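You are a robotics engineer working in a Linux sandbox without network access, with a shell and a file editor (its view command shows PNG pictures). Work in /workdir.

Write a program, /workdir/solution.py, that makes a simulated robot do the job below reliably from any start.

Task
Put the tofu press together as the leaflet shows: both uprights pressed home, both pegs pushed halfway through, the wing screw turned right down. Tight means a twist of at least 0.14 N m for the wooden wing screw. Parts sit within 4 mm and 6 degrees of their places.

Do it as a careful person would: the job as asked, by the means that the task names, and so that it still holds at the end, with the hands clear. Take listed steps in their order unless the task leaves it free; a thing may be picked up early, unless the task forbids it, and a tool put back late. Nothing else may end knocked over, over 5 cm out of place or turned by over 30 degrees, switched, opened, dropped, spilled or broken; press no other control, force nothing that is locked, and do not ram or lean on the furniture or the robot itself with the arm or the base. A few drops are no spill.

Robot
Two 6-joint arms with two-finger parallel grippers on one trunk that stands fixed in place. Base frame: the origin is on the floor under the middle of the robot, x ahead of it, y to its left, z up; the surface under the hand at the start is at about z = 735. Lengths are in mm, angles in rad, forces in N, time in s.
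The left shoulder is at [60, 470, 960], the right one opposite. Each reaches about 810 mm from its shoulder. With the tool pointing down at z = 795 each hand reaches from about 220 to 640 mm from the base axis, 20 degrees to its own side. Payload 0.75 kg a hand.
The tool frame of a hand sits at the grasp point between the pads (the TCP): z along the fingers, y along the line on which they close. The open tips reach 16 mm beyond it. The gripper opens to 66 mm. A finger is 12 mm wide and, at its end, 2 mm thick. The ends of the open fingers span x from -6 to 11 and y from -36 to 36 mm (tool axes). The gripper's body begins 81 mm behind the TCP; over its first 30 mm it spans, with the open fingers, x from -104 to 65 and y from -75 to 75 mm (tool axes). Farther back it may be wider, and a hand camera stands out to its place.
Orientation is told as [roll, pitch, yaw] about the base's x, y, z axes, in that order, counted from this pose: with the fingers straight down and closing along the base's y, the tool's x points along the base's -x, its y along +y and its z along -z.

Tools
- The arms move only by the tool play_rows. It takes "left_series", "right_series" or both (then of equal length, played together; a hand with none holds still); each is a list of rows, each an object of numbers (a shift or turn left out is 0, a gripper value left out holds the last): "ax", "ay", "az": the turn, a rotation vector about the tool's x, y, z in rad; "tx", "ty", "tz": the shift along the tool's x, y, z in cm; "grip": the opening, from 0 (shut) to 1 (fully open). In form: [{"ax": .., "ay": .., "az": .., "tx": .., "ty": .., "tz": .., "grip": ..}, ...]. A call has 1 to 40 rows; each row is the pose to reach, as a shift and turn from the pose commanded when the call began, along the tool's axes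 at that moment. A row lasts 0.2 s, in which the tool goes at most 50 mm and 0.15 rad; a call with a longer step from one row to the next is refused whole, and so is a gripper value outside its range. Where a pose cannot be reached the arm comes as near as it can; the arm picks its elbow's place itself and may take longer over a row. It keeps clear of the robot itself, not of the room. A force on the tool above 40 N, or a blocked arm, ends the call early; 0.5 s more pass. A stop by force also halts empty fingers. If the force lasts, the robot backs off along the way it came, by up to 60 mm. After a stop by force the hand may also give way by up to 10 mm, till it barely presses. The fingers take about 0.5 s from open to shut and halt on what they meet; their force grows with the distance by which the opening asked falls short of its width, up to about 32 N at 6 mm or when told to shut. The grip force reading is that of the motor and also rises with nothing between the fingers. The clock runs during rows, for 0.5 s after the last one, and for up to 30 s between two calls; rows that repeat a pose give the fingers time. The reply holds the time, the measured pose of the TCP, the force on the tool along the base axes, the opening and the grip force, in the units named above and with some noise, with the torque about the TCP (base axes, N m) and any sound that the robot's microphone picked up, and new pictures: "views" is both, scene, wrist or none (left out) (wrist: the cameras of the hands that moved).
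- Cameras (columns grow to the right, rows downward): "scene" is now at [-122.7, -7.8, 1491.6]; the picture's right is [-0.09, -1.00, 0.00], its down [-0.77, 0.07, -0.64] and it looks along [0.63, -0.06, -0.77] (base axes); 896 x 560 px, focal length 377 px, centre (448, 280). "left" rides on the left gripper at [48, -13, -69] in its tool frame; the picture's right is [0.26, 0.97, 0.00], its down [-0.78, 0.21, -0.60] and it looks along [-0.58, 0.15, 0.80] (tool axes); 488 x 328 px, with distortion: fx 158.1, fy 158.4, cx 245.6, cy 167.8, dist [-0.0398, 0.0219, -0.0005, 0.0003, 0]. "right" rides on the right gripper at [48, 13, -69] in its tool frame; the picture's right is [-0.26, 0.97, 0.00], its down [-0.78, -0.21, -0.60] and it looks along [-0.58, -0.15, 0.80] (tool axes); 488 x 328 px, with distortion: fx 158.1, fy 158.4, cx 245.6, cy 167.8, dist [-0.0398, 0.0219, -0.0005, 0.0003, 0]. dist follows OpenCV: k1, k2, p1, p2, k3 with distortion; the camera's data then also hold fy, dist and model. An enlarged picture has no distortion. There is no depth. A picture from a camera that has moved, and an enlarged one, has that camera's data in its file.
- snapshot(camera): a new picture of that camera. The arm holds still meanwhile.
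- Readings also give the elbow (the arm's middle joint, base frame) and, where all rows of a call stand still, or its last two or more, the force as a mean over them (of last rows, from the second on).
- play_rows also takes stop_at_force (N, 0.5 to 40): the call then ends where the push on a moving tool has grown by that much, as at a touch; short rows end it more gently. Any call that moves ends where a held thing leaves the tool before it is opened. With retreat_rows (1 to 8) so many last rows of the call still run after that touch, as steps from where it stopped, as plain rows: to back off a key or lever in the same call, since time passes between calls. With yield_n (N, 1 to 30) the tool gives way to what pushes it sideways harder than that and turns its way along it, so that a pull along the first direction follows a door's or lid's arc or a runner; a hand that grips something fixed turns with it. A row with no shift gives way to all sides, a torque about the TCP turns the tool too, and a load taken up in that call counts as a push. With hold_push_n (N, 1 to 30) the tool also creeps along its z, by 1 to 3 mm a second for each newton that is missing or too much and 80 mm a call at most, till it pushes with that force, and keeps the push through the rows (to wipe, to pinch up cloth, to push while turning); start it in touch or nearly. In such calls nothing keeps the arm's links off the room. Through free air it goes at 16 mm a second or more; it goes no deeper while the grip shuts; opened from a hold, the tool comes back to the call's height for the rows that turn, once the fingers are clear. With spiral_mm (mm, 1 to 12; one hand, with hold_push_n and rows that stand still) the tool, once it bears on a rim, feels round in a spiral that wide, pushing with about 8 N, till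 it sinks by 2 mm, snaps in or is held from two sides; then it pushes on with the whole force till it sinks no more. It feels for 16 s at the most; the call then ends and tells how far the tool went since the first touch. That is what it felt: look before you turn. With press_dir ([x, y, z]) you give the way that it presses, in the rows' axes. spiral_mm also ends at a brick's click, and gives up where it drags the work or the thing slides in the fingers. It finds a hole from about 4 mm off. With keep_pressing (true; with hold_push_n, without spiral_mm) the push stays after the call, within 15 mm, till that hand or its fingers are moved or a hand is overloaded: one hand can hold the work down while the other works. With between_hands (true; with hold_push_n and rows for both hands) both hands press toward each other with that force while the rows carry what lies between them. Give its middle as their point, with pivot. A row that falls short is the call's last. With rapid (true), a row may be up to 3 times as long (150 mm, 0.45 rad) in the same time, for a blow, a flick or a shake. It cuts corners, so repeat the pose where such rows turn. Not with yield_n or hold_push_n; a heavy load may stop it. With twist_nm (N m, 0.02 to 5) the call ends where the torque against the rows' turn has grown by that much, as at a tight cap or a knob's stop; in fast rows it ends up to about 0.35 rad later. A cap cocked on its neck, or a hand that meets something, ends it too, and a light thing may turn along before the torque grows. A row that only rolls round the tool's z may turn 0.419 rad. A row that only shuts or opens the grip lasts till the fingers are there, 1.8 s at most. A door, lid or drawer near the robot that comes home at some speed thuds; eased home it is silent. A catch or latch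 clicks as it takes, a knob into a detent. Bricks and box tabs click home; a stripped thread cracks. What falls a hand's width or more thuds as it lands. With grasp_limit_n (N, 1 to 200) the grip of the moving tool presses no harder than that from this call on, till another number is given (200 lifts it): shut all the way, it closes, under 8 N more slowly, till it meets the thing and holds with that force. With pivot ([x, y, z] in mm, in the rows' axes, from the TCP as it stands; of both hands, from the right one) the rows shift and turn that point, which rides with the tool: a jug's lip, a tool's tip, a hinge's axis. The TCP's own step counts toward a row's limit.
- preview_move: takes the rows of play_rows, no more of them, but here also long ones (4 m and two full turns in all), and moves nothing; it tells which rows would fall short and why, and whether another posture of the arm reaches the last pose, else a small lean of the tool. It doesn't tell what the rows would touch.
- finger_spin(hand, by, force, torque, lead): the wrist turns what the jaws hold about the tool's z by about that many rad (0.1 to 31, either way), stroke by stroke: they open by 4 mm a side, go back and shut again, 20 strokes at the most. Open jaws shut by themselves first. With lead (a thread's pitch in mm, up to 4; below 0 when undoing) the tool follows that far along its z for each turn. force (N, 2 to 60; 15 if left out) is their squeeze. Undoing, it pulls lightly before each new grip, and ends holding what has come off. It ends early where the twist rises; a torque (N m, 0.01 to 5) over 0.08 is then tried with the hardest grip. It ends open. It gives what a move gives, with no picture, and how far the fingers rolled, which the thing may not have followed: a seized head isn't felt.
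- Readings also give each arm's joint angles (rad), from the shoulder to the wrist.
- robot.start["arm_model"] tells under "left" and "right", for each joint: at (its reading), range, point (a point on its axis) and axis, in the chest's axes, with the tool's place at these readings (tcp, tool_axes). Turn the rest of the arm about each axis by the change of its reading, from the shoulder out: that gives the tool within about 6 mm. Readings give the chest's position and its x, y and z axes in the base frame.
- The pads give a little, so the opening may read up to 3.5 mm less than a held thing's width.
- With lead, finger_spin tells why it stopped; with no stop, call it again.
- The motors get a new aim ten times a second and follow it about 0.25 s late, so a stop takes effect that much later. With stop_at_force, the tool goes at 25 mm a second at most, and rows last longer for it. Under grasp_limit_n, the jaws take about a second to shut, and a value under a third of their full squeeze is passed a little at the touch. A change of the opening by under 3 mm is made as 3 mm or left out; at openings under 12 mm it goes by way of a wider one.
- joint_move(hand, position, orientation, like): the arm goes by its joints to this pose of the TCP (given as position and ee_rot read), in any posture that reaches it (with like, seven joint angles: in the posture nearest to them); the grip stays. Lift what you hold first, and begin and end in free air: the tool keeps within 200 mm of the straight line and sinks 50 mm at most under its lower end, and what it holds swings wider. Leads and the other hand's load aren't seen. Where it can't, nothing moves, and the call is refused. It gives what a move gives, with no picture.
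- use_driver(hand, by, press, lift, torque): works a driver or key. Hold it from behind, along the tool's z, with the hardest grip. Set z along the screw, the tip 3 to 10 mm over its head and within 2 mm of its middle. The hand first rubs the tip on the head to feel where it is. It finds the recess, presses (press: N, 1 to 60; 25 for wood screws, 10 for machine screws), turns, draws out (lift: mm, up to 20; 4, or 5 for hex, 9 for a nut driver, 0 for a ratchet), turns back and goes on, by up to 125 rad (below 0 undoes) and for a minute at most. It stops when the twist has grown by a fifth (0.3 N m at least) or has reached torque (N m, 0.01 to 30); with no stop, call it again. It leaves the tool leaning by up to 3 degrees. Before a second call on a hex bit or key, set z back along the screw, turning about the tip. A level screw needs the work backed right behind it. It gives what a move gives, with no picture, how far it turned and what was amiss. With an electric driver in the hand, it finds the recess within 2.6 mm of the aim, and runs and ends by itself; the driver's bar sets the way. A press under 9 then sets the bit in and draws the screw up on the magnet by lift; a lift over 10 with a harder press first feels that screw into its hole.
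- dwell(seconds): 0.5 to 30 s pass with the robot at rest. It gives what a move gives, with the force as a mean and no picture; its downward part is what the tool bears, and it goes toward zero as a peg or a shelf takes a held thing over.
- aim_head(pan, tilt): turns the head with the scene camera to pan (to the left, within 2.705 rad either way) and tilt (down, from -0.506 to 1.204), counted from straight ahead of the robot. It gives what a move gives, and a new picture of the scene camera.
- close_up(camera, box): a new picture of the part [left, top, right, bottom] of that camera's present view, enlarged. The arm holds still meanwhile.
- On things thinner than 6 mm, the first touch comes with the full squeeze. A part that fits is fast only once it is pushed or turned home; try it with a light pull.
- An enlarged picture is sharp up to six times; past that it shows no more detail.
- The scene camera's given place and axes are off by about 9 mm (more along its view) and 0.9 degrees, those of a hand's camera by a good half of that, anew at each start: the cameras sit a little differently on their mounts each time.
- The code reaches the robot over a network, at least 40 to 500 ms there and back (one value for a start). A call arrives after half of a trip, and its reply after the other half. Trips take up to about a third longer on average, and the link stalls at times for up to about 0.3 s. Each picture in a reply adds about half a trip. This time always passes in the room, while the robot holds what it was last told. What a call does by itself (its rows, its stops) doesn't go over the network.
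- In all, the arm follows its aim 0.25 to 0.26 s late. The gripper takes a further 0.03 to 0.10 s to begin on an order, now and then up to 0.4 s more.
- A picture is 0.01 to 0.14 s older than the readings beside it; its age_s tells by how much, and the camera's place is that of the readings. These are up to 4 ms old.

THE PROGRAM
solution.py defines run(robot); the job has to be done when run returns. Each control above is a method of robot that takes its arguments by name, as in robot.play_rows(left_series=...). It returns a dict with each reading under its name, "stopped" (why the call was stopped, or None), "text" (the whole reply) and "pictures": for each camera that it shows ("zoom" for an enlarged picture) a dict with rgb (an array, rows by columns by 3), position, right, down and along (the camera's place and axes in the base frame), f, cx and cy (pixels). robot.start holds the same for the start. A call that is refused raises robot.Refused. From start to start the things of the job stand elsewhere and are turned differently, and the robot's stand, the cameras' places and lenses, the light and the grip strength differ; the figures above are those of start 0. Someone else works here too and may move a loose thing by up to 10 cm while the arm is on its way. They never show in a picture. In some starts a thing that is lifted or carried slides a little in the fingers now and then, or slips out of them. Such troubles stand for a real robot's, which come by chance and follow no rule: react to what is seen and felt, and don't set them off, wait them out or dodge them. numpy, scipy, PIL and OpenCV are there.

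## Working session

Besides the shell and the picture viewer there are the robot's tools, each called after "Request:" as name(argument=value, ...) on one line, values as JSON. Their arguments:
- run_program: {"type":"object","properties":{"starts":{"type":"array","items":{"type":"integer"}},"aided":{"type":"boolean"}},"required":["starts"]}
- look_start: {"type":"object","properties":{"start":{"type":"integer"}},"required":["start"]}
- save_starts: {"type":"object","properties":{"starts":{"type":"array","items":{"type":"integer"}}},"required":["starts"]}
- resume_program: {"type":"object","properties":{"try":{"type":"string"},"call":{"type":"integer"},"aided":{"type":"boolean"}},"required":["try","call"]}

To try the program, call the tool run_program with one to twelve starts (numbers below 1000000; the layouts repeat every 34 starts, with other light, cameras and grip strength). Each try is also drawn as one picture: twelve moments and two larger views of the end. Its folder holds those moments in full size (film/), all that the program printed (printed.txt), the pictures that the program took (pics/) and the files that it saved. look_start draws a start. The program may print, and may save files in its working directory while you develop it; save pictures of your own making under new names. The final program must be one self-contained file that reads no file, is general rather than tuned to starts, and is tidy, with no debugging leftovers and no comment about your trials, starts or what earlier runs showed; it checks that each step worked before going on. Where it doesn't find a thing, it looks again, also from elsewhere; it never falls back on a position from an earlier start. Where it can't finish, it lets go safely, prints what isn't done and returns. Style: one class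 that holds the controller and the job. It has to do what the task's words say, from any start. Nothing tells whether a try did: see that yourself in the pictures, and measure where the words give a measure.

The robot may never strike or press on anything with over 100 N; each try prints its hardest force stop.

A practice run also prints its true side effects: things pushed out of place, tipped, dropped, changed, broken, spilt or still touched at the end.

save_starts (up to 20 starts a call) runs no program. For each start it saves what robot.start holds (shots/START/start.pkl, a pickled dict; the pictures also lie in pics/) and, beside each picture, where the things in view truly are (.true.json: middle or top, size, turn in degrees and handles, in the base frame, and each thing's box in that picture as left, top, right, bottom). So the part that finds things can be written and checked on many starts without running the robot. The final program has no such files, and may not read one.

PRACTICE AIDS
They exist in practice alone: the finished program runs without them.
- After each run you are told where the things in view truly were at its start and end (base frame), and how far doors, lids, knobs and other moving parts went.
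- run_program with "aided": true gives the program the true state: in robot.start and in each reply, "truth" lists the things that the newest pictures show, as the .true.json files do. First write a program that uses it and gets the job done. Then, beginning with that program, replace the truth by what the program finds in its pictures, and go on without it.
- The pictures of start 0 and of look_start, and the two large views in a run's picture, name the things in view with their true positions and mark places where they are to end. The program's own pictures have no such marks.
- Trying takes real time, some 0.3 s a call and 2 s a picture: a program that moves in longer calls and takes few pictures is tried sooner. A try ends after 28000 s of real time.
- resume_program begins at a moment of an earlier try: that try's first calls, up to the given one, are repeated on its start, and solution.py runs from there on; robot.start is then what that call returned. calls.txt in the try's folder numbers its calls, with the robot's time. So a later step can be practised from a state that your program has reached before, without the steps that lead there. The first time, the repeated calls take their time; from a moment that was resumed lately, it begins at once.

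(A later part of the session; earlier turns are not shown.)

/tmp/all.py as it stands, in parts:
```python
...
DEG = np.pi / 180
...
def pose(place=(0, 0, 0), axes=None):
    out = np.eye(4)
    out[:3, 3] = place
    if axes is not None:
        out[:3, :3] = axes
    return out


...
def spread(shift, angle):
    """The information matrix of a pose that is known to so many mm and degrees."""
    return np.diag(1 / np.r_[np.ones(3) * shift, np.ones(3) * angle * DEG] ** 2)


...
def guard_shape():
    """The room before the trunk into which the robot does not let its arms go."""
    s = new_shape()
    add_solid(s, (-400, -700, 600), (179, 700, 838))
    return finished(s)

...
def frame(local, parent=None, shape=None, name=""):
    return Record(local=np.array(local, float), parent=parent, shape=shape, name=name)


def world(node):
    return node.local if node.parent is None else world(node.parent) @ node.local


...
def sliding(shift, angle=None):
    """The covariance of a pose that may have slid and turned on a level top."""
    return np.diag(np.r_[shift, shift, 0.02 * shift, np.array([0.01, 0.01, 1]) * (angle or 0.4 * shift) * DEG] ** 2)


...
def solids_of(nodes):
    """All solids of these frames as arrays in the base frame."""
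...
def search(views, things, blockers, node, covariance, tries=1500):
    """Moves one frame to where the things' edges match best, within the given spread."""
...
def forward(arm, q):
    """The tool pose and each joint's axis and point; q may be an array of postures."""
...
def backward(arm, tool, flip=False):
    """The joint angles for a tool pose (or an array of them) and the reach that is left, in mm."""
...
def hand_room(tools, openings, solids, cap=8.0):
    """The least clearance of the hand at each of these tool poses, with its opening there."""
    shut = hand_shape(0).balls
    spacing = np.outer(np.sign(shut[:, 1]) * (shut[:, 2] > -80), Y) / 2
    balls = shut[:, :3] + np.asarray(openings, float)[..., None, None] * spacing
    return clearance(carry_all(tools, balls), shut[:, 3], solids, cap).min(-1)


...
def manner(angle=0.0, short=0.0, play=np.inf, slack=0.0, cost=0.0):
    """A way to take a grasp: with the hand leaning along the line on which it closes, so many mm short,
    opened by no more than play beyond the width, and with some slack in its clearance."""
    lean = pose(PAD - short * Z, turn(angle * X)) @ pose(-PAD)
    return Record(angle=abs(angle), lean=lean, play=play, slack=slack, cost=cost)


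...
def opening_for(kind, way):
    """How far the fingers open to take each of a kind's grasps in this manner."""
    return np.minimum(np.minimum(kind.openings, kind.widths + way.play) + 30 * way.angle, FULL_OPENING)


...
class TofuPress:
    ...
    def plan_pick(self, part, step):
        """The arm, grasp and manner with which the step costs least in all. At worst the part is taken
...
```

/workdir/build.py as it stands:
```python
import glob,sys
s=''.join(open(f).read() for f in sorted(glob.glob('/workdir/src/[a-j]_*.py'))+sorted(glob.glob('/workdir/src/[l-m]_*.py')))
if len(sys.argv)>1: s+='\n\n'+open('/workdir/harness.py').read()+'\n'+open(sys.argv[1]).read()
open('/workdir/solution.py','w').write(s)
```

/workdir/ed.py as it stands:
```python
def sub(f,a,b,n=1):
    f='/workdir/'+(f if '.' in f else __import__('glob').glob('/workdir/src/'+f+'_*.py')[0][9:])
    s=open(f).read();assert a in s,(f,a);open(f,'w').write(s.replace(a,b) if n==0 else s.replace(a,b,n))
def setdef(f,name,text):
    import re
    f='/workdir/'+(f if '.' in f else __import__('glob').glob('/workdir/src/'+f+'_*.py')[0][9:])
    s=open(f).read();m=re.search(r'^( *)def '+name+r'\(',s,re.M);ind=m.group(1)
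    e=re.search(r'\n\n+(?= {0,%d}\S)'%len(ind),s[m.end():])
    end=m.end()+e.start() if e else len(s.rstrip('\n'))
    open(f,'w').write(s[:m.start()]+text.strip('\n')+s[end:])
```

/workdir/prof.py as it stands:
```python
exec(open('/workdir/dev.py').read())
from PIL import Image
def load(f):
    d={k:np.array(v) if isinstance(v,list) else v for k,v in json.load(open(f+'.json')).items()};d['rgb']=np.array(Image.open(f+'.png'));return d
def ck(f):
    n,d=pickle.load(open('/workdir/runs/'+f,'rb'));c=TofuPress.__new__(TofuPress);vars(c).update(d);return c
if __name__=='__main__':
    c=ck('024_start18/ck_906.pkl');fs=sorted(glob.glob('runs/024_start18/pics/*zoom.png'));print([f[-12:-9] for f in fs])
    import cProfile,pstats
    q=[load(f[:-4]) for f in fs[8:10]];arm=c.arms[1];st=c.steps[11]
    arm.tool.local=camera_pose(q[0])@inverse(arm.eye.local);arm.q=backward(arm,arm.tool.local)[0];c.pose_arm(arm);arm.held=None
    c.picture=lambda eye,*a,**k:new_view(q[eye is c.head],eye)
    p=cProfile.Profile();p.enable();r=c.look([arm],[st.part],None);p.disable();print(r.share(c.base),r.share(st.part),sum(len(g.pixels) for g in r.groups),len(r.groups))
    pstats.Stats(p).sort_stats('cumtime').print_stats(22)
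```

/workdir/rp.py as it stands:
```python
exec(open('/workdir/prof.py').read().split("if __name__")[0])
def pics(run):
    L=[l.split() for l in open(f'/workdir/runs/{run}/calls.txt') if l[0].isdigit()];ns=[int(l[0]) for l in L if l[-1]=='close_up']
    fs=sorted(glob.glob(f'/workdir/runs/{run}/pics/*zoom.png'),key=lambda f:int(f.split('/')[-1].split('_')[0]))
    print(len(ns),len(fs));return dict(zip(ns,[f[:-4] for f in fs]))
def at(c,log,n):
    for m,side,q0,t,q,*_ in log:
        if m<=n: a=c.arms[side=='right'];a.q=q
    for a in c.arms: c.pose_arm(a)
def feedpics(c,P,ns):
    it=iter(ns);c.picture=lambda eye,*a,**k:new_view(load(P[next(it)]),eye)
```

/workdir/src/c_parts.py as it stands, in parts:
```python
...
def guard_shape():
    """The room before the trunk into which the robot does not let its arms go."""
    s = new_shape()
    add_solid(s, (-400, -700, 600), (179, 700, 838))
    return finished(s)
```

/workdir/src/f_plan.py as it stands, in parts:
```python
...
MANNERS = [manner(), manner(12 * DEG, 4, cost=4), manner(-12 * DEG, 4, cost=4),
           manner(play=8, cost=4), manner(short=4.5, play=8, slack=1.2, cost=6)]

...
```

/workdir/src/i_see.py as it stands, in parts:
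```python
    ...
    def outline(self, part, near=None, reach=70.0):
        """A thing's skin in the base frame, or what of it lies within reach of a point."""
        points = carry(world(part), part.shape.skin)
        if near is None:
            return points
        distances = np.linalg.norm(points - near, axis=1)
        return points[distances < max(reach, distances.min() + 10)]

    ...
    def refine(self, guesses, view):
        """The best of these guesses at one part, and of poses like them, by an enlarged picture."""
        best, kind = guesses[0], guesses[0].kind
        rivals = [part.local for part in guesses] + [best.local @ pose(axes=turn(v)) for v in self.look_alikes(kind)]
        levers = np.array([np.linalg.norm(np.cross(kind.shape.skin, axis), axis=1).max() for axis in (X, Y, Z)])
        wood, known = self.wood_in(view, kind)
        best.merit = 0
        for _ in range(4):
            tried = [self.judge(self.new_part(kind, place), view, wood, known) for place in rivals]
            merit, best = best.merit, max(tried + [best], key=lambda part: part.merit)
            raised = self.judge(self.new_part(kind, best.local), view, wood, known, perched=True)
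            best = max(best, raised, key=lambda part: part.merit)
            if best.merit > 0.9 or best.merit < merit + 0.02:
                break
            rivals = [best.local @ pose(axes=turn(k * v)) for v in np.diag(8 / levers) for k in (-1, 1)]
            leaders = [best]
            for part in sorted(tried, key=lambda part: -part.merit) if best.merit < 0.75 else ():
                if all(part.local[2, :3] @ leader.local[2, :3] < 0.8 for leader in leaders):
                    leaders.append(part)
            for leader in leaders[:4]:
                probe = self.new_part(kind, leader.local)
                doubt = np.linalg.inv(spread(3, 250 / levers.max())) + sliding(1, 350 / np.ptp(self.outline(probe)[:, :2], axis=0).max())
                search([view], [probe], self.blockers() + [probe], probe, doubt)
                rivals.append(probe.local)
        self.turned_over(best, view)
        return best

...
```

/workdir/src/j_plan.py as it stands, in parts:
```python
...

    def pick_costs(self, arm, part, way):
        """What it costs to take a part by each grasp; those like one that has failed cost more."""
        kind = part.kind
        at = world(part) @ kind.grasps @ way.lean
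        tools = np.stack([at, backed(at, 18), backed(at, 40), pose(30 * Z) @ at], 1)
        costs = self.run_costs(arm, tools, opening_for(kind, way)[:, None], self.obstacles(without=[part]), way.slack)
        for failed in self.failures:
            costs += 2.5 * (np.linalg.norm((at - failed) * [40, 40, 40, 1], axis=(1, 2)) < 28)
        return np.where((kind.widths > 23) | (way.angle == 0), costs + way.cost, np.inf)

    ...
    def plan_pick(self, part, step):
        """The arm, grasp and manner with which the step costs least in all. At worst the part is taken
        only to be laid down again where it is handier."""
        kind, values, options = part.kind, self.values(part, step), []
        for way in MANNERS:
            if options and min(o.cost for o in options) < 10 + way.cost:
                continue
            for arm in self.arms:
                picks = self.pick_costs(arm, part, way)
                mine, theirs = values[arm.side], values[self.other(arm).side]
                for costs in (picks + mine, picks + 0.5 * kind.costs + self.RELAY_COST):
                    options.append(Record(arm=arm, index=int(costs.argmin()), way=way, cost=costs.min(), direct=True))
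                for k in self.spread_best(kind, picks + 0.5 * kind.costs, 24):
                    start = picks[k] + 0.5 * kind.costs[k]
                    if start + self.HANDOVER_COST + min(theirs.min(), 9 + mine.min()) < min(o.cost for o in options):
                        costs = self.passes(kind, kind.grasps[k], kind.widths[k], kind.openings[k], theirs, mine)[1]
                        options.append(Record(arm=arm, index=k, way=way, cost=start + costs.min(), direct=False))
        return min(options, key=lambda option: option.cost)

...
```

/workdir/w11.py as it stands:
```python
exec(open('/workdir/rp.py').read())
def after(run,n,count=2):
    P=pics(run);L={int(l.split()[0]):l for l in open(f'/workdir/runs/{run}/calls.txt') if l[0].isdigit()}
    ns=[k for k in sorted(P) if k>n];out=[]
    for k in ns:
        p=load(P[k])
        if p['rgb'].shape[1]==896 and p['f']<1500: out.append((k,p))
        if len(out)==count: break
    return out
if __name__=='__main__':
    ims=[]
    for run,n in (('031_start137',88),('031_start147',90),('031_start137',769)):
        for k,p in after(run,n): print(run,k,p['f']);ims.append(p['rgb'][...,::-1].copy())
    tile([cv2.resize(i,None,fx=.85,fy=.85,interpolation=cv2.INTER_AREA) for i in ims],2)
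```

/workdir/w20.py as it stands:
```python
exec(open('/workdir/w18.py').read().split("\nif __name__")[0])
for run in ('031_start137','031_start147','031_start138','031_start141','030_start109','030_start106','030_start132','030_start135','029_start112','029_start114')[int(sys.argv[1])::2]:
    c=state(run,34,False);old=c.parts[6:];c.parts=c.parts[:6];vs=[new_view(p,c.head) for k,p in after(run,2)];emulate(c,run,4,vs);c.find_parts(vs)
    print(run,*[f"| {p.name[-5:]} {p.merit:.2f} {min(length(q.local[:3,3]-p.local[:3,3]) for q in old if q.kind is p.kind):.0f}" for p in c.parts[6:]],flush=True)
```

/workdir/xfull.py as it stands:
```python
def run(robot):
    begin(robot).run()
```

```bash
cd /workdir; export OMP_NUM_THREADS=1 OPENBLAS_NUM_THREADS=1; sed -n 255,263p runs/032_start175/printed.txt | cut -c1-150;  cat > w27.py <<'E'
exec(open('/workdir/w11.py').read().split("\nif __name__")[0])
import re
np.set_printoptions(precision=2,suppress=True,linewidth=200)
O=pickle.load(open('runs/035_start175/oracle.pkl','rb'));G=solids_of([frame(pose(),shape=guard_shape())])
for side,m,k,cost,w,pz,T,room,t,A,op in sorted(O,key=lambda o:-o[7])[:42]:
    s=re.search(r'row (\d+): ([^;]*); short by ([\d.]+)',t)
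    print(side[0],m,f'c{cost:.1f} w{w:.0f} z{pz:.0f} room {room:.0f} aim {float(hand_room(A,op,G,60)):.0f}',T[:3,2],T[2,0].round(1),(s[1],s[2][-12:],s[3]) if s else 'OK')
print(sum('short by' not in o[8] for o in O))
c=ck('032_start175/ck_444.pkl');print([a.error[6:9] for a in c.arms],O[0][6][:3,3]-O[0][9][:3,3])
E
python3 w27.py
```

```text
right upright: the fingers missed the upright
== ck 640 trouble t=1024.8 real=1807
  best_match 645 base 0.83
  plan upright right cost 10.4 way 4 direct True w24.0 pad [ 0.  0. 38.] tilt 64 (0.5s)
  look 650 all 0.83 base 0.00 0.0/0.0 | tool 1.4/0.2 | upright 3.9/4.3 0.83
  settle 652 x2 False tol 2.0 miss 3.1
  look 654 all 0.90 base 0.00 0.0/0.0 | tool 1.1/0.1 | upright 0.1/0.1 0.88
  settle 658 x4 True tol 1.0 miss 0.6
  grasp 659 right w24.0 gap 23.1 F23.9 tilt 60
l 5 c5.7 w32 z-38 room 9 aim 1 [-0.08 -0.81 -0.58] -0.8 ('8', 'he shoulder)', '4.0')
r 6 c2.6 w24 z60 room 4 aim -1 [-0.03  0.72 -0.69] -0.7 OK
r 6 c3.2 w24 z38 room 4 aim -2 [-0.03  0.72 -0.69] -0.7 OK
l 5 c1.0 w24 z60 room 0 aim -13 [ 0.02  0.61 -0.79] 0.6 ('12', "robot's body", '25.0')
r 5 c2.4 w24 z60 room 0 aim -7 [ 0.02  0.61 -0.79] 0.6 OK
l 5 c0.9 w24 z38 room -0 aim -13 [ 0.02  0.61 -0.79] 0.6 ('12', "robot's body", '29.0')
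r 5 c3.6 w24 z38 room -0 aim -7 [ 0.02  0.61 -0.79] 0.6 OK
l 5 c0.8 w32 z10 room -0 aim -13 [ 0.02  0.61 -0.79] 0.6 ('12', "robot's body", '29.0')
l 5 c0.8 w32 z-6 room -0 aim -13 [ 0.02  0.61 -0.79] 0.6 ('12', "robot's body", '30.0')
l 5 c0.8 w32 z-22 room -0 aim -13 [ 0.02  0.61 -0.79] 0.6 ('12', "robot's body", '28.0')
l 5 c0.8 w32 z-38 room -1 aim -13 [ 0.02  0.61 -0.79] 0.6 ('12', "robot's body", '26.0')
l 6 c1.4 w24 z60 room -1 aim -11 [ 0.03 -0.6  -0.8 ] 0.6 ('12', "robot's body", '27.0')
l 6 c1.3 w32 z10 room -1 aim -11 [ 0.03 -0.6  -0.8 ] 0.6 ('12', "robot's body", '28.0')
l 6 c1.3 w32 z-6 room -1 aim -11 [ 0.03 -0.6  -0.8 ] 0.6 ('12', "robot's body", '27.0')
l 6 c1.3 w32 z-22 room -1 aim -10 [ 0.03 -0.6  -0.8 ] 0.6 OK
l 6 c1.3 w32 z-38 room -1 aim -10 [ 0.03 -0.6  -0.8 ] 0.6 OK
r 6 c2.4 w24 z60 room -2 aim -9 [ 0.02  0.61 -0.79] -0.6 OK
r 6 c4.1 w24 z38 room -2 aim -9 [ 0.02  0.61 -0.79] -0.6 OK
l 1 c7.9 w32 z-22 room -3 aim -12 [ 0.04 -0.84 -0.53] -0.8 ('8', 'he shoulder)', '6.0')
l 1 c5.9 w32 z-38 room -3 aim -12 [ 0.04 -0.84 -0.53] -0.8 ('8', 'he shoulder)', '6.0')
l 5 c1.0 w24 z60 room -5 aim -18 [ 0.07  0.47 -0.88] 0.4 ('12', "robot's body", '28.0')
r 5 c2.9 w24 z60 room -5 aim -12 [ 0.07  0.47 -0.88] 0.4 ('12', "robot's body", '8.0')
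l 5 c0.9 w24 z38 room -5 aim -18 [ 0.07  0.47 -0.88] 0.4 ('12', "robot's body", '31.0')
l 5 c0.8 w32 z10 room -5 aim -18 [ 0.07  0.47 -0.88] 0.4 ('12', "robot's body", '31.0')
l 5 c0.8 w32 z-6 room -5 aim -18 [ 0.07  0.47 -0.88] 0.4 ('12', "robot's body", '30.0')
l 5 c0.8 w32 z-22 room -5 aim -18 [ 0.07  0.47 -0.88] 0.4 ('12', "robot's body", '30.0')
l 5 c0.8 w32 z-38 room -6 aim -18 [ 0.07  0.47 -0.88] 0.4 ('12', "robot's body", '28.0')
l 6 c2.9 w24 z60 room -6 aim -17 [ 0.07 -0.46 -0.88] 0.4 ('12', "robot's body", '29.0')
l 6 c2.2 w32 z10 room -6 aim -16 [ 0.07 -0.46 -0.88] 0.4 ('12', "robot's body", '27.0')
l 6 c2.0 w32 z-6 room -6 aim -16 [ 0.07 -0.46 -0.88] 0.4 ('12', "robot's body", '27.0')
l 6 c1.9 w32 z-22 room -6 aim -16 [ 0.07 -0.46 -0.88] 0.4 ('12', "robot's body", '26.0')
l 6 c1.9 w32 z-38 room -6 aim -15 [ 0.07 -0.46 -0.88] 0.4 ('12', "robot's body", '22.0')
r 6 c3.4 w24 z60 room -7 aim -11 [ 0.07  0.47 -0.88] -0.4 ('12', "robot's body", '7.0')
l 5 c3.1 w24 z60 room -7 aim -17 [ 0.07 -0.46 -0.88] -0.4 ('12', "robot's body", '23.0')
l 5 c3.4 w32 z10 room -7 aim -17 [ 0.07 -0.46 -0.88] -0.4 ('12', "robot's body", '23.0')
l 5 c6.7 w32 z-6 room -8 aim -17 [ 0.07 -0.46 -0.88] -0.4 ('12', "robot's body", '23.0')
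l 5 c1.0 w24 z60 room -8 aim -18 [ 0.1   0.33 -0.94] 0.3 ('12', "robot's body", '19.0')
l 5 c1.0 w24 z38 room -8 aim -18 [ 0.1   0.33 -0.94] 0.3 ('12', "robot's body", '19.0')
l 5 c0.9 w32 z10 room -8 aim -18 [ 0.1   0.33 -0.94] 0.3 ('12', "robot's body", '19.0')
l 5 c1.1 w24 z60 room -8 aim -10 [ 0.13  0.01 -0.99] 0.0 ('12', "robot's body", '5.0')
l 6 c1.8 w24 z60 room -8 aim -10 [ 0.13  0.01 -0.99] -0.0 ('12', "robot's body", '5.0')
l 5 c0.9 w32 z-6 room -8 aim -18 [ 0.1   0.33 -0.94] 0.3 ('12', "robot's body", '19.0')
8
[array([13.77,  2.42,  1.29]), array([15.06,  3.72, -0.9 ])] [8.14 4.31 0.56]
```

```bash
cd /workdir; export OMP_NUM_THREADS=1 OPENBLAS_NUM_THREADS=1; cat > /tmp/e1.py <<'E'
from ed import *
sub('c','(179, 700, 838)','(165, 700, 824)')
sub('f','''           manner(play=8, cost=4), manner(short=4.5, play=8, slack=1.2, cost=6)]''','''           manner(play=8, cost=4), manner(short=4.5, play=8, slack=1.2, cost=6),
           manner(21 * DEG, 4, cost=9), manner(-21 * DEG, 4, cost=9)]''')
sub('j','''    def pick_costs(self, arm, part, way):''','''    def guard_costs(self, arm, tools, openings):
        """What it costs to come near the robot's body, which it guards by its own readings."""
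        read = forward(arm, backward(arm, pose(-arm.error[6:9]) @ tools)[0] - arm.error[:6])[0]
        room = hand_room(read, openings, solids_of([self.guard]), 30.0)
        return np.where(room > 7, 6 - 0.2 * room, np.inf)

    def pick_costs(self, arm, part, way):''')
sub('j','''        for failed in self.failures:
''','''        some = np.isfinite(costs)
        costs[some] += self.guard_costs(arm, at[some], opening_for(kind, way)[some])
        for failed in self.failures:
''')
sub('i','''                doubt = np.linalg.inv(spread(3, 250 / levers.max())) + sliding(1, 350 / np.ptp(self.outline(probe)[:, :2], axis=0).max())
''','''                girth = np.ptp(self.outline(probe)[:, :2], axis=0).max()
                doubt = np.linalg.inv(spread(3, 250 / levers.max())) + sliding(1, 350 / girth)
''')
E
PYTHONPATH=. python3 /tmp/e1.py; python3 build.py xfull.py; sed -i 's/vars(c).update(d);return c/vars(c).update(d);c.guard=frame(pose(),shape=guard_shape());return c/' prof.py; cat offplan.py; cat > w26.py <<'E'
exec(open('/workdir/w18.py').read().split("\nif __name__")[0])
np.set_printoptions(precision=2,suppress=True,linewidth=200)
for f in ('032_start175/ck_444.pkl','032_start178/ck_383.pkl','032_start190/ck_419.pkl'):
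    f=min(glob.glob('runs/'+f.split('/')[0]+'/ck_*'),key=lambda s:abs(int(s.split('_')[-1][:-4])-int(f.split('_')[-1][:-4])))[5:]
    c=ck(f);p=[p for p in c.parts if p.name=='upright' and not p.step][0]
    for i in range(3):
        o=c.plan_pick(p,c.steps[7]);T=world(p)@p.kind.grasps[o.index]@o.way.lean;print(f,o.arm.side,round(o.cost,1),o.way.cost,o.direct,p.kind.widths[o.index],T[:3,2],T[:3,3],6-c.guard_costs(o.arm,T[None],np.array([50.])));c.failures.append(T)
E
python3 w26.py
```

```text
exec(open('/workdir/dev.py').read())
def truth(s):
    th=[]
    for c in ['scene','left','right']:
        for t in json.load(open(f'/workdir/shots/{s}/pics/000_{c}.true.json'))['things']:
            if not any(u['name']==t['name'] and u['centre']==t['centre'] for u in th): th.append(t)
    return th
_K=kinds_of_part();kinds_of_part=lambda:_K
def setup(s):
    st=pickle.load(open(f'/workdir/shots/{s}/start.pkl','rb'));c=TofuPress(Record(start=st));th=truth(s)
    b=[t for t in th if t['name']=='long mould side'];B=[max(t['centre'][0] for t in b)-85,b[0]['centre'][1]-300,771]
    c.base=frame(pose(B),shape=base_shape());c.board=frame(pose(),c.base,board_shape());c.table=frame(pose(),c.base,table_shape(np.full(100,130)));k=c.kinds
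    stowed = [(k.long, pose((x, 300, 9))) for x in (30, 85)]+[(k.short, pose((x, 300, 6), turn(np.pi*X))) for x in (-30, -85)]+[(k.peg, pose((-155, y, -10), turn(np.pi / 2 * Y))) for y in (-200, -255)]
    c.parts=[c.new_part(a,c.base.local@p) for a,p in stowed]
    N={'press upright':k.upright,'pressing plate':k.plate,'pressure block':k.block,'press beam':k.beam,'wooden wing screw':k.screw}
    for t in th:
        if t['name'] in N:
            R=turn((t['yaw']+90)*DEG*Z)
            if t['tilt']: R=R@turn(t['tilt']*DEG*Y)
            if t['name']=='press upright' and t['tilt']: R=turn(t['yaw']*DEG*Z)@turn(t['tilt']*DEG*Y)@turn(np.pi/2*Z)
            c.parts.append(c.new_part(N[t['name']],pose(t['centre'],R)))
    for a in c.arms: a.q=backward(a,c.rest_pose(a))[0];c.pose_arm(a)
    c.lay_out_steps();return c,B
if __name__=='__main__':
  for s in map(int,sys.argv[1:]):
    c,B=setup(s);t0=time.time();o=f'{s} {B[:2]}'
    for st in c.steps:
        ps=[p for p in c.parts if p.kind is st.kind and not p.step]
        if not ps: o+=' ?';continue
        plans=[(c.plan_pick(p,st),p) for p in ps];pl,p=min(plans,key=lambda a:a[0].cost)
        k=p.kind;g=k.grasps[pl.index];v=c.values(p,st)[pl.arm.side][pl.index]
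        tilt=np.arccos(-(world(p)@g)[2,2])/DEG
        o+=f" | {st.name[:9]} {pl.arm.side[0]}{pl.cost:.0f} w{k.widths[pl.index]:.0f} t{tilt:.0f}"+(f' M{MANNERS.index(pl.way) if 0 else pl.way.cost}' if pl.way.cost else '')
        if not pl.direct:
            l0=p.local;p.local=inverse(g);p.parent=pl.arm.tool;p.width=k.widths[pl.index];p.opening=k.openings[pl.index]
            try:
                m=c.plan_meeting(pl.arm,p,st)
                if m is None: raise Trouble
                o+=f" H{m.cost:.0f} w{k.widths[m.index]:.0f}"+('' if np.isfinite(c.values(p,st)[c.other(pl.arm).side][m.index]) else ' BRIDGE')
            except Trouble: o+=' NOMEET'
            p.parent=None
        p.local=c.goal(st);p.home=st.home;p.step=st;st.part=p
    print(o,round(time.time()-t0),flush=True)
032_start175/ck_444.pkl right 17.4 9 True 24.0 [ 0.01  0.6  -0.8 ] [266.58 164.78 759.93] [1.68]
032_start175/ck_444.pkl right 16.5 9 True 24.0 [-0.05  0.72 -0.69] [264.95 168.27 763.08] [2.64]
032_start175/ck_444.pkl right 19.0 9 True 24.0 [-0.05  0.72 -0.69] [264.95 168.27 763.08] [2.64]
032_start178/ck_382.pkl left 8.2 0.0 False 32.0 [-0.08  0.69 -0.72] [267.85 178.3  763.82] [5.97]
032_start178/ck_382.pkl left 9.6 0.0 False 32.0 [-0.08  0.69 -0.72] [270.61 167.99 770.69] [6.]
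032_start178/ck_382.pkl left 9.9 0.0 False 32.0 [-0.17  0.78 -0.61] [258.25 195.51 764.92] [5.76]
032_start190/ck_419.pkl left 12.3 4 False 24.0 [ 0.2   0.51 -0.84] [301.74 230.31 761.93] [6.]
032_start190/ck_419.pkl left 13.8 4 False 24.0 [ 0.3   0.02 -0.95] [301.35 213.67 764.81] [4.82]
032_start190/ck_419.pkl left 13.8 4 False 32.0 [ 0.13 -0.84 -0.53] [295.58 307.5  762.4 ] [6.]
```

```bash
cd /workdir; export OMP_NUM_THREADS=1 OPENBLAS_NUM_THREADS=1; cat > /tmp/e1.py <<'E'
from ed import *
sub('j','''            if options and min(o.cost for o in options) < 10 + way.cost:
''','''            if any(o.cost < 10 + way.cost and o.way.cost < way.cost for o in options):
''')
E
PYTHONPATH=. python3 /tmp/e1.py; python3 build.py xfull.py; sed -i "s/'029_start112','029_start114')/'029_start112','029_start114','032_start175','032_start178','032_start182','032_start190')/" w20.py; time (timeout 570 python3 w20.py 0 > /tmp/o0 2>&1 & timeout 570 python3 w20.py 1 > /tmp/o1 2>&1; wait); cat /tmp/o0 /tmp/o1
```

```text
031_start137 | beam 0.94 21 | plate 0.94 0 | right 0.88 0 | right 0.83 0 | block 0.84 0 | screw 0.76 0
031_start138 | beam 0.95 0 | plate 0.87 0 | right 0.88 0 | right 0.85 0 | block 0.86 0 | screw 0.72 2
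030_start109 | beam 0.89 0 | plate 0.93 0 | right 0.91 0 | right 0.91 0 | block 0.94 0 | screw 0.76 0
030_start132 | beam 0.93 0 | plate 0.95 0 | right 0.91 0 | right 0.84 1 | block 0.95 0 | screw 0.70 0
029_start112 | beam 0.95 0 | plate 0.92 0 | right 0.92 0 | right 0.90 0 | block 0.88 0 | screw 0.75 0
032_start175 | beam 0.93 0 | plate 0.91 0 | right 0.91 0 | right 0.94 0 | block 0.88 0 | screw 0.76 0
032_start182 | beam 0.94 0 | plate 0.94 0 | right 0.90 0 | right 0.88 33 | block 0.87 0 | screw 0.72 1
031_start147 | beam 0.94 0 | plate 0.82 0 | right 0.94 0 | right 0.92 0 | block 0.86 0 | screw 0.74 0
031_start141 | beam 0.93 0 | plate 0.92 0 | right 0.93 0 | right 0.97 0 | block 0.91 0 | screw 0.78 0
030_start106 | beam 0.88 1 | plate 0.92 0 | right 0.90 0 | right 0.89 0 | block 0.93 0 | screw 0.72 0
030_start135 | beam 0.94 0 | plate 0.76 0 | right 0.93 0 | right 0.93 0 | block 0.86 0 | screw 0.68 0
029_start114 | beam 0.93 0 | plate 0.94 0 | right 0.89 0 | right 0.87 7 | block 0.87 0 | screw 0.73 2
032_start178 | beam 0.95 0 | plate 0.93 0 | right 0.95 1 | right 0.90 0 | block 0.86 0 | screw 0.61 0
032_start190 | beam 0.93 0 | plate 0.95 0 | right 0.90 0 | right 0.91 0 | block 0.80 0 | screw 0.74 3
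real	3m25.449s
user	6m42.667s
sys	0m3.298s
```

Request:
run_program(starts=[209,184,187,189])

```text
start 209: the program ran to its end; ended at 1729 s after 818 calls; force stops 0; side effects: none; picture: runs/036_start209/film.png
truly, at the start (base frame, mm): long mould side middle [575.0, 270.0, 780.0], turned -90.0 degrees; short mould side middle [460.0, 270.0, 777.0], turned -90.0 degrees; locking peg middle [335.0, -230.0, 761.0], turned -90.0 degrees; long mould side middle [520.0, 270.0, 780.0], turned -90.0 degrees; short mould side middle [405.0, 270.0, 777.0], turned -90.0 degrees; locking peg middle [335.0, -285.0, 761.0], turned -90.0 degrees; pressing plate middle [321.0, -95.0, 766.0], turned 52.0 degrees; pressure block middle [465.0, -332.0, 775.0], turned -127.0 degrees; press beam middle [567.0, -317.0, 759.0], turned 104.0 degrees; press upright middle [328.0, 423.0, 760.0], turned 93.0 degrees; press upright middle [255.0, 233.0, 754.0], turned -180.0 degrees; wooden wing screw middle [466.0, -447.0, 762.0], turned 66.0 degrees; tofu press board middle [440.0, -30.0, 753.0], turned -90.0 degrees; tofu press base middle [490.0, -30.0, 759.0], turned -90.0 degrees; tofu press leaflet middle [750.0, -36.0, 868.0], turned -91.0 degrees; four-dot tile middle [350.0, 660.0, 740.0], turned -1.0 degrees
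truly, at the end (base frame, mm): long mould side middle [440.0, -28.0, 798.0], turned -90.0 degrees; short mould side middle [490.0, 37.0, 801.0], turned 0.0 degrees; locking peg middle [489.0, 79.0, 876.0], turned -90.0 degrees; long mould side middle [540.0, -29.0, 798.0], turned -90.0 degrees; short mould side middle [490.0, -93.0, 801.0], turned -180.0 degrees; locking peg middle [489.0, -137.0, 876.0], turned -91.0 degrees; pressing plate middle [492.0, -26.0, 790.0], turned 90.0 degrees; pressure block middle [492.0, -26.0, 809.0], turned 134.0 degrees; press beam middle [490.0, -29.0, 859.0], turned 89.0 degrees; press upright middle [491.0, 79.0, 824.0], turned 89.0 degrees; press upright middle [489.0, -137.0, 824.0], turned -90.0 degrees; wooden wing screw middle [490.0, -29.0, 873.0], turned 105.0 degrees; five-dot tile middle [289.0, 660.0, 740.0], turned 0.0 degrees; one-bamboo tile middle [320.0, 660.0, 740.0], turned 0.0 degrees; six-dot tile middle [258.0, 660.0, 740.0], turned -1.0 degrees; four-dot tile middle [350.0, 660.0, 740.0], turned -1.0 degrees
p 52.8
  look 792 all 0.81 base 0.96 0.1/0.0 | tool 0.3/0.4 | wing screw 0.2/1.8 0.56
  stroke 793 8 halted False out 0.4 head 38 base -0.4 Tz 0.02 gap 52.8
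  look 795 all 0.75 base 0.97 0.1/0.1 | tool 0.4/0.1 | wing screw 0.2/1.2 0.51
  stroke 796 8 halted False out 0.4 head 29 base -0.4 Tz 0.17 gap 52.8
  look 798 all 0.72 base 0.97 0.0/0.0 | tool 0.7/0.3 | wing screw 0.1/0.9 0.45
  stroke 799 8 halted False out 0.4 head 21 base -0.4 Tz 0.22 gap 52.8
  look 801 all 0.72 base 0.97 0.0/0.0 | tool 0.8/0.2 | wing screw 0.2/0.1 0.52
  stroke 802 8 halted False out 0.4 head 13 base -0.4 Tz 0.33 gap 52.8
  look 804 all 0.79 base 0.96 0.1/0.1 | tool 0.1/0.2 | wing screw 0.2/1.6 0.58
  stroke 805 6 halted False out 0.5 head 9 base -0.5 Tz 0.56 gap 52.8
  look 807 all 0.81 base 0.95 0.2/0.0 | tool 0.6/0.1 | wing screw 0.1/1.3 0.64
  stroke 808 3 halted False out 0.5 head 9 base -0.5 Tz 0.85 gap 53.0
  look 812 all 0.86 base 0.98 0.3/0.3 | tool 0.6/0.1 | wing screw 0.2/6.0 0.82 | beam 0.2/0.2 0.91
 DONE wing screw: out 0.4 lag 0.4 aside 0.1 askew 0.2
== ck 812  t=1712.3 real=2137
## left peg
  look 816 all 0.85 base 0.95 0.1/0.0 | peg 1.9/0.8 0.90 | upright 0.1/0.2 0.96
 DONE left peg: out 0.9 lag 0.9 aside 0.6 askew 0.8
== ck 816  t=1725.4 real=2145
## right peg
  look 817 all 0.86 base 0.95 0.0/0.0 | peg 0.1/0.1 0.91 | upright 0.1/0.0 0.98
 DONE right peg: out -0.4 lag -0.4 aside 0.6 askew 0.1
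== ck 817  t=1725.4 real=2148
  look 818 all 0.93 base 0.95 0.0/0.0 | long side 0.0/0.0 0.00 | long side 0.2/0.1 0.94 | short side 0.7/0.7 0.91 | short side 0.2/0.3 0.89 | plate 0.5/0.0 0.98 | block 0.1/0.0 0.95 | upright 0.1/0.1 0.92 | upright 0.0/0.1 0.94 | beam 0.3/0.2 0.98 | peg 0.2/0.2 0.91 | peg 0.1/0.1 0.92 | wing screw 0.4/0.4 0.82
The tofu press is put together.
 END far long side: out -0.7 lag -0.5 aside 0.7 askew 0.4
 END near long side: out -1.1 lag -0.9 aside 0.8 askew 0.2
 END left short side: out -1.0 lag -0.8 aside 1.0 askew 0.6
 END right short side: out -0.6 lag -0.5 aside 0.2 askew 0.4
 END plate: out -0.9 lag 0.4 aside 2.6 askew 1.3
 END block: out -0.2 lag 0.2 aside 1.2 askew 1.0
 END left upright: out -0.5 lag -0.5 aside 0.6 askew 0.4
 END right upright: out -0.5 lag -0.4 aside 0.6 askew 0.2
 END beam: out -0.3 lag 0.0 aside 0.4 askew 0.4
 END left peg: out 0.7 lag 0.8 aside 0.7 askew 1.1
 END right peg: out -0.5 lag -0.4 aside 0.6 askew 0.2
 END wing screw: out 0.2 lag 0.2 aside 0.0 askew 0.2
base [491.6 -25.6 771.3] -0.8 t=1725.4 calls 818 real=2150

start 184: the program ran to its end; ended at 1720 s after 886 calls; force stops 0; side effects: none; picture: runs/036_start184/film.png
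truly, at the start (base frame, mm): long mould side middle [625.0, 220.0, 780.0], turned -90.0 degrees; short mould side middle [510.0, 220.0, 777.0], turned -90.0 degrees; locking peg middle [385.0, -280.0, 761.0], turned -90.0 degrees; long mould side middle [570.0, 220.0, 780.0], turned -90.0 degrees; short mould side middle [455.0, 220.0, 777.0], turned -90.0 degrees; locking peg middle [385.0, -335.0, 761.0], turned -90.0 degrees; pressing plate middle [496.0, -333.0, 766.0], turned 73.0 degrees; pressure block middle [342.0, -393.0, 775.0], turned 173.0 degrees; press beam middle [610.0, -447.0, 759.0], turned -96.0 degrees; press upright middle [377.0, 368.0, 760.0], turned 20.0 degrees; press upright middle [343.0, 233.0, 760.0], turned 108.0 degrees; wooden wing screw middle [391.0, -548.0, 749.0], turned -112.0 degrees; tofu press board middle [490.0, -80.0, 753.0], turned -90.0 degrees; tofu press base middle [540.0, -80.0, 759.0], turned -90.0 degrees; tea cloth middle [763.0, 355.0, 754.0], its own corners [[798.0, 410.0, 736.0], [785.0, 291.0, 736.0], [748.0, 369.0, 776.0], [751.0, 467.0, 736.0]], 24% lying open; four-bamboo tile middle [431.0, 610.0, 740.0], turned -1.0 degrees
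truly, at the end (base frame, mm): long mould side middle [486.0, -78.0, 798.0], turned -92.0 degrees; short mould side middle [534.0, -145.0, 801.0], turned 179.0 degrees; locking peg middle [540.0, 29.0, 876.0], turned 89.0 degrees; long mould side middle [587.0, -81.0, 798.0], turned -92.0 degrees; short mould side middle [538.0, -14.0, 801.0], turned -1.0 degrees; locking peg middle [531.0, -188.0, 876.0], turned -90.0 degrees; pressing plate middle [538.0, -79.0, 790.0], turned 88.0 degrees; pressure block middle [539.0, -80.0, 809.0], turned 60.0 degrees; press beam middle [536.0, -80.0, 859.0], turned -92.0 degrees; press upright middle [532.0, -187.0, 824.0], turned 88.0 degrees; press upright middle [540.0, 29.0, 824.0], turned 88.0 degrees; wooden wing screw middle [536.0, -80.0, 873.0], turned 88.0 degrees; six-dot tile middle [308.0, 610.0, 740.0], turned -1.0 degrees; seven-dot tile middle [278.0, 610.0, 740.0], turned 0.0 degrees; five-dot tile middle [339.0, 610.0, 740.0], turned 0.0 degrees; nine-dot tile middle [248.0, 610.0, 740.0], turned 0.0 degrees
se 0.97 0.1/0.0 | tool 0.5/0.2 | wing screw 0.1/0.1 0.74
  stroke 840 9 halted False out 1.0 head -6 base -0.2 Tz 1.16 gap 53.1
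  look 844 all 0.86 base 0.97 2.9/1.9 | tool 0.8/0.1 | wing screw 0.1/5.7 0.85 | beam 0.2/0.2 0.97
 DONE wing screw: out 1.0 lag 1.0 aside 0.2 askew 0.2
== ck 844  t=1631.9 real=2031
## left peg
  look 848 all 0.90 base 0.98 0.1/0.0 | peg 3.1/0.4 0.91 | upright 0.1/0.1 0.94
 PUSH left peg: out 3.0 lag 3.0 aside 0.8 askew 0.4
  look 852 all 0.85 base 0.98 0.1/0.0 | tool 0.5/0.1 | peg 0.2/0.1 0.89
  look 855 all 0.85 base 0.98 0.1/0.0 | tool 0.3/0.2 | peg 0.0/0.0 0.89
  grasp 858 left w8.0 gap 7.4 F34.0 tilt 76
 held left peg: out -0.3 lag -0.2 aside 0.2 askew 0.3
  look 865 all 0.90 base 0.98 0.0/0.0 | peg 0.3/1.1 0.90 | upright 0.0/0.1 0.93
 DONE left peg: out -0.4 lag -0.3 aside 0.6 askew 1.1
== ck 865  t=1682.0 real=2068
## right peg
  look 866 all 0.92 base 0.94 0.1/0.0 | peg 1.6/0.4 0.91 | upright 0.1/0.1 0.92
 PUSH right peg: out -3.7 lag -3.7 aside 0.7 askew 0.4
  look 870 all 0.92 base 0.94 0.1/0.0 | tool 1.5/0.3 | peg 0.1/0.0 0.89
  look 874 all 0.92 base 0.94 0.0/0.0 | tool 0.4/0.1 | peg 0.0/0.0 0.89
  grasp 877 right w8.0 gap 7.4 F32.8 tilt 20
  settle 880 x3 True tol 1.0 miss 0.9
 held right peg: out 0.9 lag 0.9 aside 0.3 askew 0.4
  look 885 all 0.92 base 0.93 0.2/0.0 | peg 0.2/1.7 0.90 | upright 0.1/0.0 0.93
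 DONE right peg: out 0.8 lag 0.9 aside 0.7 askew 1.7
== ck 885  t=1718.7 real=2099
  look 886 all 0.95 base 0.99 0.1/0.0 | long side 0.0/0.0 0.22 | long side 0.2/0.1 0.98 | short side 0.4/0.8 0.95 | short side 0.1/0.4 0.93 | plate 0.3/0.1 0.99 | block 0.4/0.3 0.94 | upright 0.0/0.1 0.93 | upright 0.2/0.1 0.95 | beam 0.2/0.2 0.99 | peg 0.2/0.2 0.91 | peg 0.2/0.1 0.92 | wing screw 0.3/0.4 0.90
The tofu press is put together.
 END far long side: out -0.9 lag -0.4 aside 0.4 askew 0.4
 END near long side: out -0.2 lag 0.0 aside 0.6 askew 0.2
 END left short side: out 1.0 lag 2.2 aside 0.3 askew 1.0
 END right short side: out 0.2 lag 0.3 aside 0.3 askew 0.4
 END plate: out 0.0 lag 0.4 aside 0.9 askew 0.3
 END block: out 0.2 lag 0.6 aside 0.2 askew 1.1
 END left upright: out 0.2 lag 0.2 aside 0.2 askew 0.6
 END right upright: out 0.3 lag 0.3 aside 0.3 askew 0.7
 END beam: out 0.4 lag 0.6 aside 0.5 askew 0.6
 END left peg: out -0.5 lag -0.4 aside 0.7 askew 1.3
 END right peg: out 0.7 lag 0.8 aside 0.7 askew 1.7
 END wing screw: out 0.8 lag 0.8 aside 0.1 askew 0.2
base [537.2 -84.5 771.2] -2.2 t=1718.7 calls 886 real=2101

start 187: the program ran to its end; ended at 862 s after 514 calls; force stops 0; side effects: none; picture: runs/036_start187/film.png
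truly, at the start (base frame, mm): long mould side middle [575.0, 270.0, 780.0], turned -90.0 degrees; short mould side middle [460.0, 270.0, 777.0], turned -90.0 degrees; locking peg middle [335.0, -230.0, 761.0], turned -90.0 degrees; long mould side middle [520.0, 270.0, 780.0], turned -90.0 degrees; short mould side middle [405.0, 270.0, 777.0], turned -90.0 degrees; locking peg middle [335.0, -285.0, 761.0], turned -90.0 degrees; pressing plate middle [449.0, -282.0, 766.0], turned -99.0 degrees; pressure block middle [380.0, -479.0, 775.0], turned 133.0 degrees; press beam middle [572.0, -344.0, 759.0], turned -100.0 degrees; press upright middle [281.0, 370.0, 760.0], turned 128.0 degrees; press upright middle [244.0, 234.0, 751.0], turned 178.0 degrees; wooden wing screw middle [313.0, -499.0, 749.0], turned 92.0 degrees; tofu press board middle [440.0, -30.0, 753.0], turned -90.0 degrees; tofu press base middle [490.0, -30.0, 759.0], turned -90.0 degrees; tea cloth middle [713.0, 405.0, 754.0], its own corners [[748.0, 460.0, 736.0], [735.0, 341.0, 736.0], [698.0, 419.0, 776.0], [701.0, 518.0, 736.0]], 24% lying open; tofu press leaflet middle [744.0, -22.0, 868.0], turned -90.0 degrees
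truly, at the end (base frame, mm): long mould side middle [440.0, -30.0, 798.0], turned -90.0 degrees; short mould side middle [489.0, 36.0, 801.0], turned 0.0 degrees; locking peg middle [335.0, -230.0, 761.0], turned -90.0 degrees; long mould side middle [540.0, -29.0, 798.0], turned -90.0 degrees; short mould side middle [490.0, -95.0, 801.0], turned -180.0 degrees; locking peg middle [335.0, -285.0, 761.0], turned -90.0 degrees; pressing plate middle [490.0, -30.0, 790.0], turned 90.0 degrees; pressure block middle [489.0, -30.0, 809.0], turned 45.0 degrees; press beam middle [572.0, -344.0, 759.0], turned -100.0 degrees; press upright middle [490.0, 78.0, 824.0], turned 90.0 degrees; press upright middle [244.0, 234.0, 751.0], turned 178.0 degrees; wooden wing screw middle [313.0, -499.0, 749.0], turned 92.0 degrees; tofu press board middle [440.0, -30.0, 753.0], turned -90.0 degrees; tofu press base middle [490.0, -30.0, 759.0], turned -90.0 degrees; six-dot tile middle [258.0, 660.0, 740.0], turned -1.0 degrees; seven-dot tile middle [228.0, 660.0, 740.0], turned 0.0 degrees
 0.96
  look 449 all 0.96 base 0.00 0.0/0.0 | tool 0.1/0.0 | upright 0.1/0.0 0.97
right upright: the left arm was stopped: row 5 (row 5: the arm would meet the robot's body; short by 4.0 mm and 0.0 rad)
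== ck 450 trouble t=746.3 real=1082
  best_match 455 base 0.86
  plan upright left cost 17.5 way 4 direct False w26.0 pad [  0.   0. -38.] tilt 0 (1.1s)
  look 458 all 0.96 base 0.00 0.0/0.0 | tool 0.5/0.1 | upright 0.3/0.2 0.97
  look 461 all 0.96 base 0.00 0.0/0.0 | tool 0.1/0.1 | upright 0.1/0.1 0.97
right upright: the left arm was stopped: row 5 (row 5: the arm would meet the robot's body; short by 5.0 mm and 0.0 rad)
== ck 462 trouble t=767.8 real=1100
  best_match 467 base 0.86
  plan upright left cost 18.4 way 0.0 direct False w18.0 pad [ 0.  0. 60.] tilt 0 (1.4s)
  look 470 all 0.96 base 0.00 0.0/0.0 | tool 0.8/0.2 | upright 0.1/0.1 0.96
  look 473 all 0.96 base 0.00 0.0/0.0 | tool 0.2/0.1 | upright 0.0/0.1 0.97
right upright: the left arm was stopped: row 4 (row 4: the arm would meet the robot's body; short by 4.0 mm and 0.0 rad)
== ck 474 trouble t=789.6 real=1121
  best_match 479 base 0.86
  plan upright left cost 18.5 way 0.0 direct False w18.0 pad [ 0.  0. 60.] tilt 0 (0.9s)
  look 482 all 0.95 base 0.00 0.0/0.0 | tool 0.3/0.1 | upright 0.1/0.1 0.97
  look 485 all 0.95 base 0.00 0.0/0.0 | tool 0.3/0.1 | upright 0.0/0.0 0.95
right upright: the left arm was stopped: row 4 (row 4: the arm would meet the robot's body; short by 3.0 mm and 0.0 rad)
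== ck 487 trouble t=813.3 real=1142
  best_match 492 base 0.86
  look 495 all 0.83 base 0.85 0.2/0.1 | tool 0.1/0.1
  look 502 all 0.78 base 0.72 0.3/0.1 | tool 0.9/0.3
  plan upright left cost 19.9 way 4 direct False w26.0 pad [  0.   0. -22.] tilt 0 (1.4s)
  look 510 all 0.94 base 0.00 0.0/0.0 | tool 0.9/0.1 | upright 0.2/0.2 0.96
  look 513 all 0.96 base 0.00 0.0/0.0 | tool 0.2/0.0 | upright 0.1/0.1 0.97
right upright: the left arm was stopped: row 5 (row 5: the arm would meet the robot's body; short by 5.0 mm and 0.0 rad)
== ck 514 trouble t=862.0 real=1183
CAP
 END far long side: out -0.5 lag -0.3 aside 0.5 askew 0.3
 END near long side: out -0.9 lag -0.8 aside 0.5 askew 0.2
 END left short side: out 1.0 lag 1.7 aside 0.5 askew 0.6
 END right short side: out -0.6 lag -0.2 aside 0.5 askew 0.8
 END plate: out -0.2 lag 0.4 aside 0.2 askew 0.8
 END block: out -1.0 lag -0.8 aside 0.3 askew 0.6
 END left upright: out -0.8 lag -0.7 aside 0.6 askew 0.3
base [487.6 -26.5 771.1] 0.2 t=862.0 calls 514 real=1183

start 189: the program ran to its end; ended at 1602 s after 888 calls; force stops 0; side effects: none; picture: runs/036_start189/film.png
truly, at the start (base frame, mm): long mould side middle [575.0, 320.0, 780.0], turned -90.0 degrees; short mould side middle [460.0, 320.0, 777.0], turned -90.0 degrees; locking peg middle [335.0, -180.0, 761.0], turned -90.0 degrees; long mould side middle [520.0, 320.0, 780.0], turned -90.0 degrees; short mould side middle [405.0, 320.0, 777.0], turned -90.0 degrees; locking peg middle [335.0, -235.0, 761.0], turned -90.0 degrees; pressing plate middle [455.0, -225.0, 766.0], turned -90.0 degrees; pressure block middle [361.0, -284.0, 775.0], turned -127.0 degrees; press beam middle [569.0, -350.0, 759.0], turned 100.0 degrees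; press upright middle [257.0, 413.0, 756.0], turned 180.0 degrees; press upright middle [285.0, 325.0, 760.0], turned -171.0 degrees; wooden wing screw middle [286.0, -427.0, 762.0], turned -19.0 degrees; tofu press board middle [440.0, 20.0, 753.0], turned -90.0 degrees; tofu press base middle [490.0, 20.0, 759.0], turned -90.0 degrees; tofu press leaflet middle [739.0, 17.0, 868.0], turned -88.0 degrees; four-dot tile middle [350.0, 710.0, 740.0], turned -1.0 degrees
truly, at the end (base frame, mm): long mould side middle [491.0, 31.0, 798.0], turned -106.0 degrees; short mould side middle [521.0, -45.0, 801.0], turned -15.0 degrees; locking peg middle [572.0, 121.0, 876.0], turned 78.0 degrees; long mould side middle [588.0, 5.0, 798.0], turned -106.0 degrees; short mould side middle [557.0, 81.0, 801.0], turned 165.0 degrees; locking peg middle [510.0, -86.0, 876.0], turned 74.0 degrees; pressing plate middle [541.0, 19.0, 790.0], turned -106.0 degrees; pressure block middle [542.0, 20.0, 809.0], turned 116.0 degrees; press beam middle [540.0, 17.0, 859.0], turned 74.0 degrees; press upright middle [510.0, -86.0, 824.0], turned 74.0 degrees; press upright middle [569.0, 122.0, 824.0], turned 74.0 degrees; wooden wing screw middle [540.0, 17.0, 873.0], turned -16.0 degrees; five-dot tile middle [289.0, 710.0, 740.0], turned 0.0 degrees; one-bamboo tile middle [320.0, 710.0, 740.0], turned 0.0 degrees; six-dot tile middle [259.0, 710.0, 740.0], turned -1.0 degrees; four-dot tile middle [350.0, 710.0, 740.0], turned -1.0 degrees
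 -0.3 head -100 base -15.4 Tz 0.34 gap 13.0
  look 851 all 0.79 base 0.96 0.2/0.1 | tool 0.6/0.0 | wing screw 0.0/0.2 0.69
  stroke 852 6 halted False out -0.3 head -104 base -15.3 Tz 0.67 gap 13.3
  look 856 all 0.83 base 0.96 0.2/0.1 | tool 0.9/0.1 | wing screw 0.2/0.6 0.73 | beam 0.2/0.1 0.87
 DONE wing screw: out -0.4 lag -0.4 aside 0.2 askew 0.1
== ck 856  t=1529.5 real=2006
## left peg
  look 860 all 0.82 base 0.99 0.1/0.0 | peg 6.9/2.0 0.44 | upright 0.1/0.0 0.97
 PUSH left peg: out 5.4 lag 5.5 aside 0.6 askew 2.0
  look 864 all 0.75 base 0.91 0.0/0.0 | tool 1.3/0.1 | peg 0.1/0.2 0.45
left peg: the peg is not where it was
== ck 864 trouble t=1551.0 real=2023
  best_match 868 base 0.80
  best_match 869 peg 0.82
  look 870 all 0.84 base 0.98 0.1/0.0 | peg 0.8/3.9 0.81 | upright 0.1/0.0 0.96
 PUSH left peg: out 24.0 lag 24.4 aside 0.9 askew 3.9
  look 873 all 0.82 base 0.83 0.0/0.0 | tool 0.8/0.2 | peg 0.1/0.1 0.67
  look 877 all 0.82 base 0.00 0.0/0.0 | tool 0.2/0.1 | peg 0.1/0.1 0.69
  grasp 880 left w8.0 gap 7.4 F33.3 tilt 81
 held left peg: out 0.1 lag 0.4 aside 0.6 askew 3.6
  look 886 all 0.85 base 0.99 0.1/0.0 | peg 2.3/3.3 0.88 | upright 0.1/0.0 0.95
 DONE left peg: out -2.2 lag -1.9 aside 0.6 askew 3.3
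== ck 886  t=1599.6 real=2066
## right peg
  look 887 all 0.83 base 0.79 0.1/0.0 | peg 0.2/0.2 0.89 | upright 0.1/0.1 0.86
 DONE right peg: out 0.4 lag 0.4 aside 0.5 askew 0.2
== ck 887  t=1599.6 real=2069
  look 888 all 0.90 base 0.93 0.1/0.0 | long side 0.0/0.0 0.00 | long side 0.1/0.2 0.95 | short side 1.0/0.1 0.91 | short side 0.2/0.5 0.89 | plate 0.1/0.0 0.66 | block 0.2/0.2 0.86 | upright 0.1/0.0 0.96 | upright 0.2/0.2 0.83 | beam 0.8/0.1 0.97 | peg 0.3/0.2 0.88 | peg 0.1/0.1 0.89 | wing screw 0.2/0.7 0.70
The tofu press is put together.
 END far long side: out -0.3 lag -0.3 aside 0.9 askew 0.4
 END near long side: out -0.4 lag -0.1 aside 0.5 askew 0.2
 END left short side: out -0.8 lag -0.4 aside 0.5 askew 0.6
 END right short side: out -0.2 lag -0.1 aside 0.4 askew 0.5
 END plate: out -0.3 lag 0.6 aside 1.3 askew 0.8
 END block: out 0.4 lag 0.7 aside 1.6 askew 0.8
 END left upright: out -0.3 lag -0.3 aside 0.5 askew 0.5
 END right upright: out 0.6 lag 0.6 aside 0.5 askew 0.5
 END beam: out 0.1 lag 0.4 aside 0.6 askew 0.3
 END left peg: out -2.5 lag -2.1 aside 0.5 askew 3.5
 END right peg: out 0.2 lag 0.3 aside 0.5 askew 0.1
 END wing screw: out -0.5 lag -0.5 aside 0.5 askew 0.1
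base [534.9  37.2 771. ] -15.5 t=1599.6 calls 888 real=2070
```

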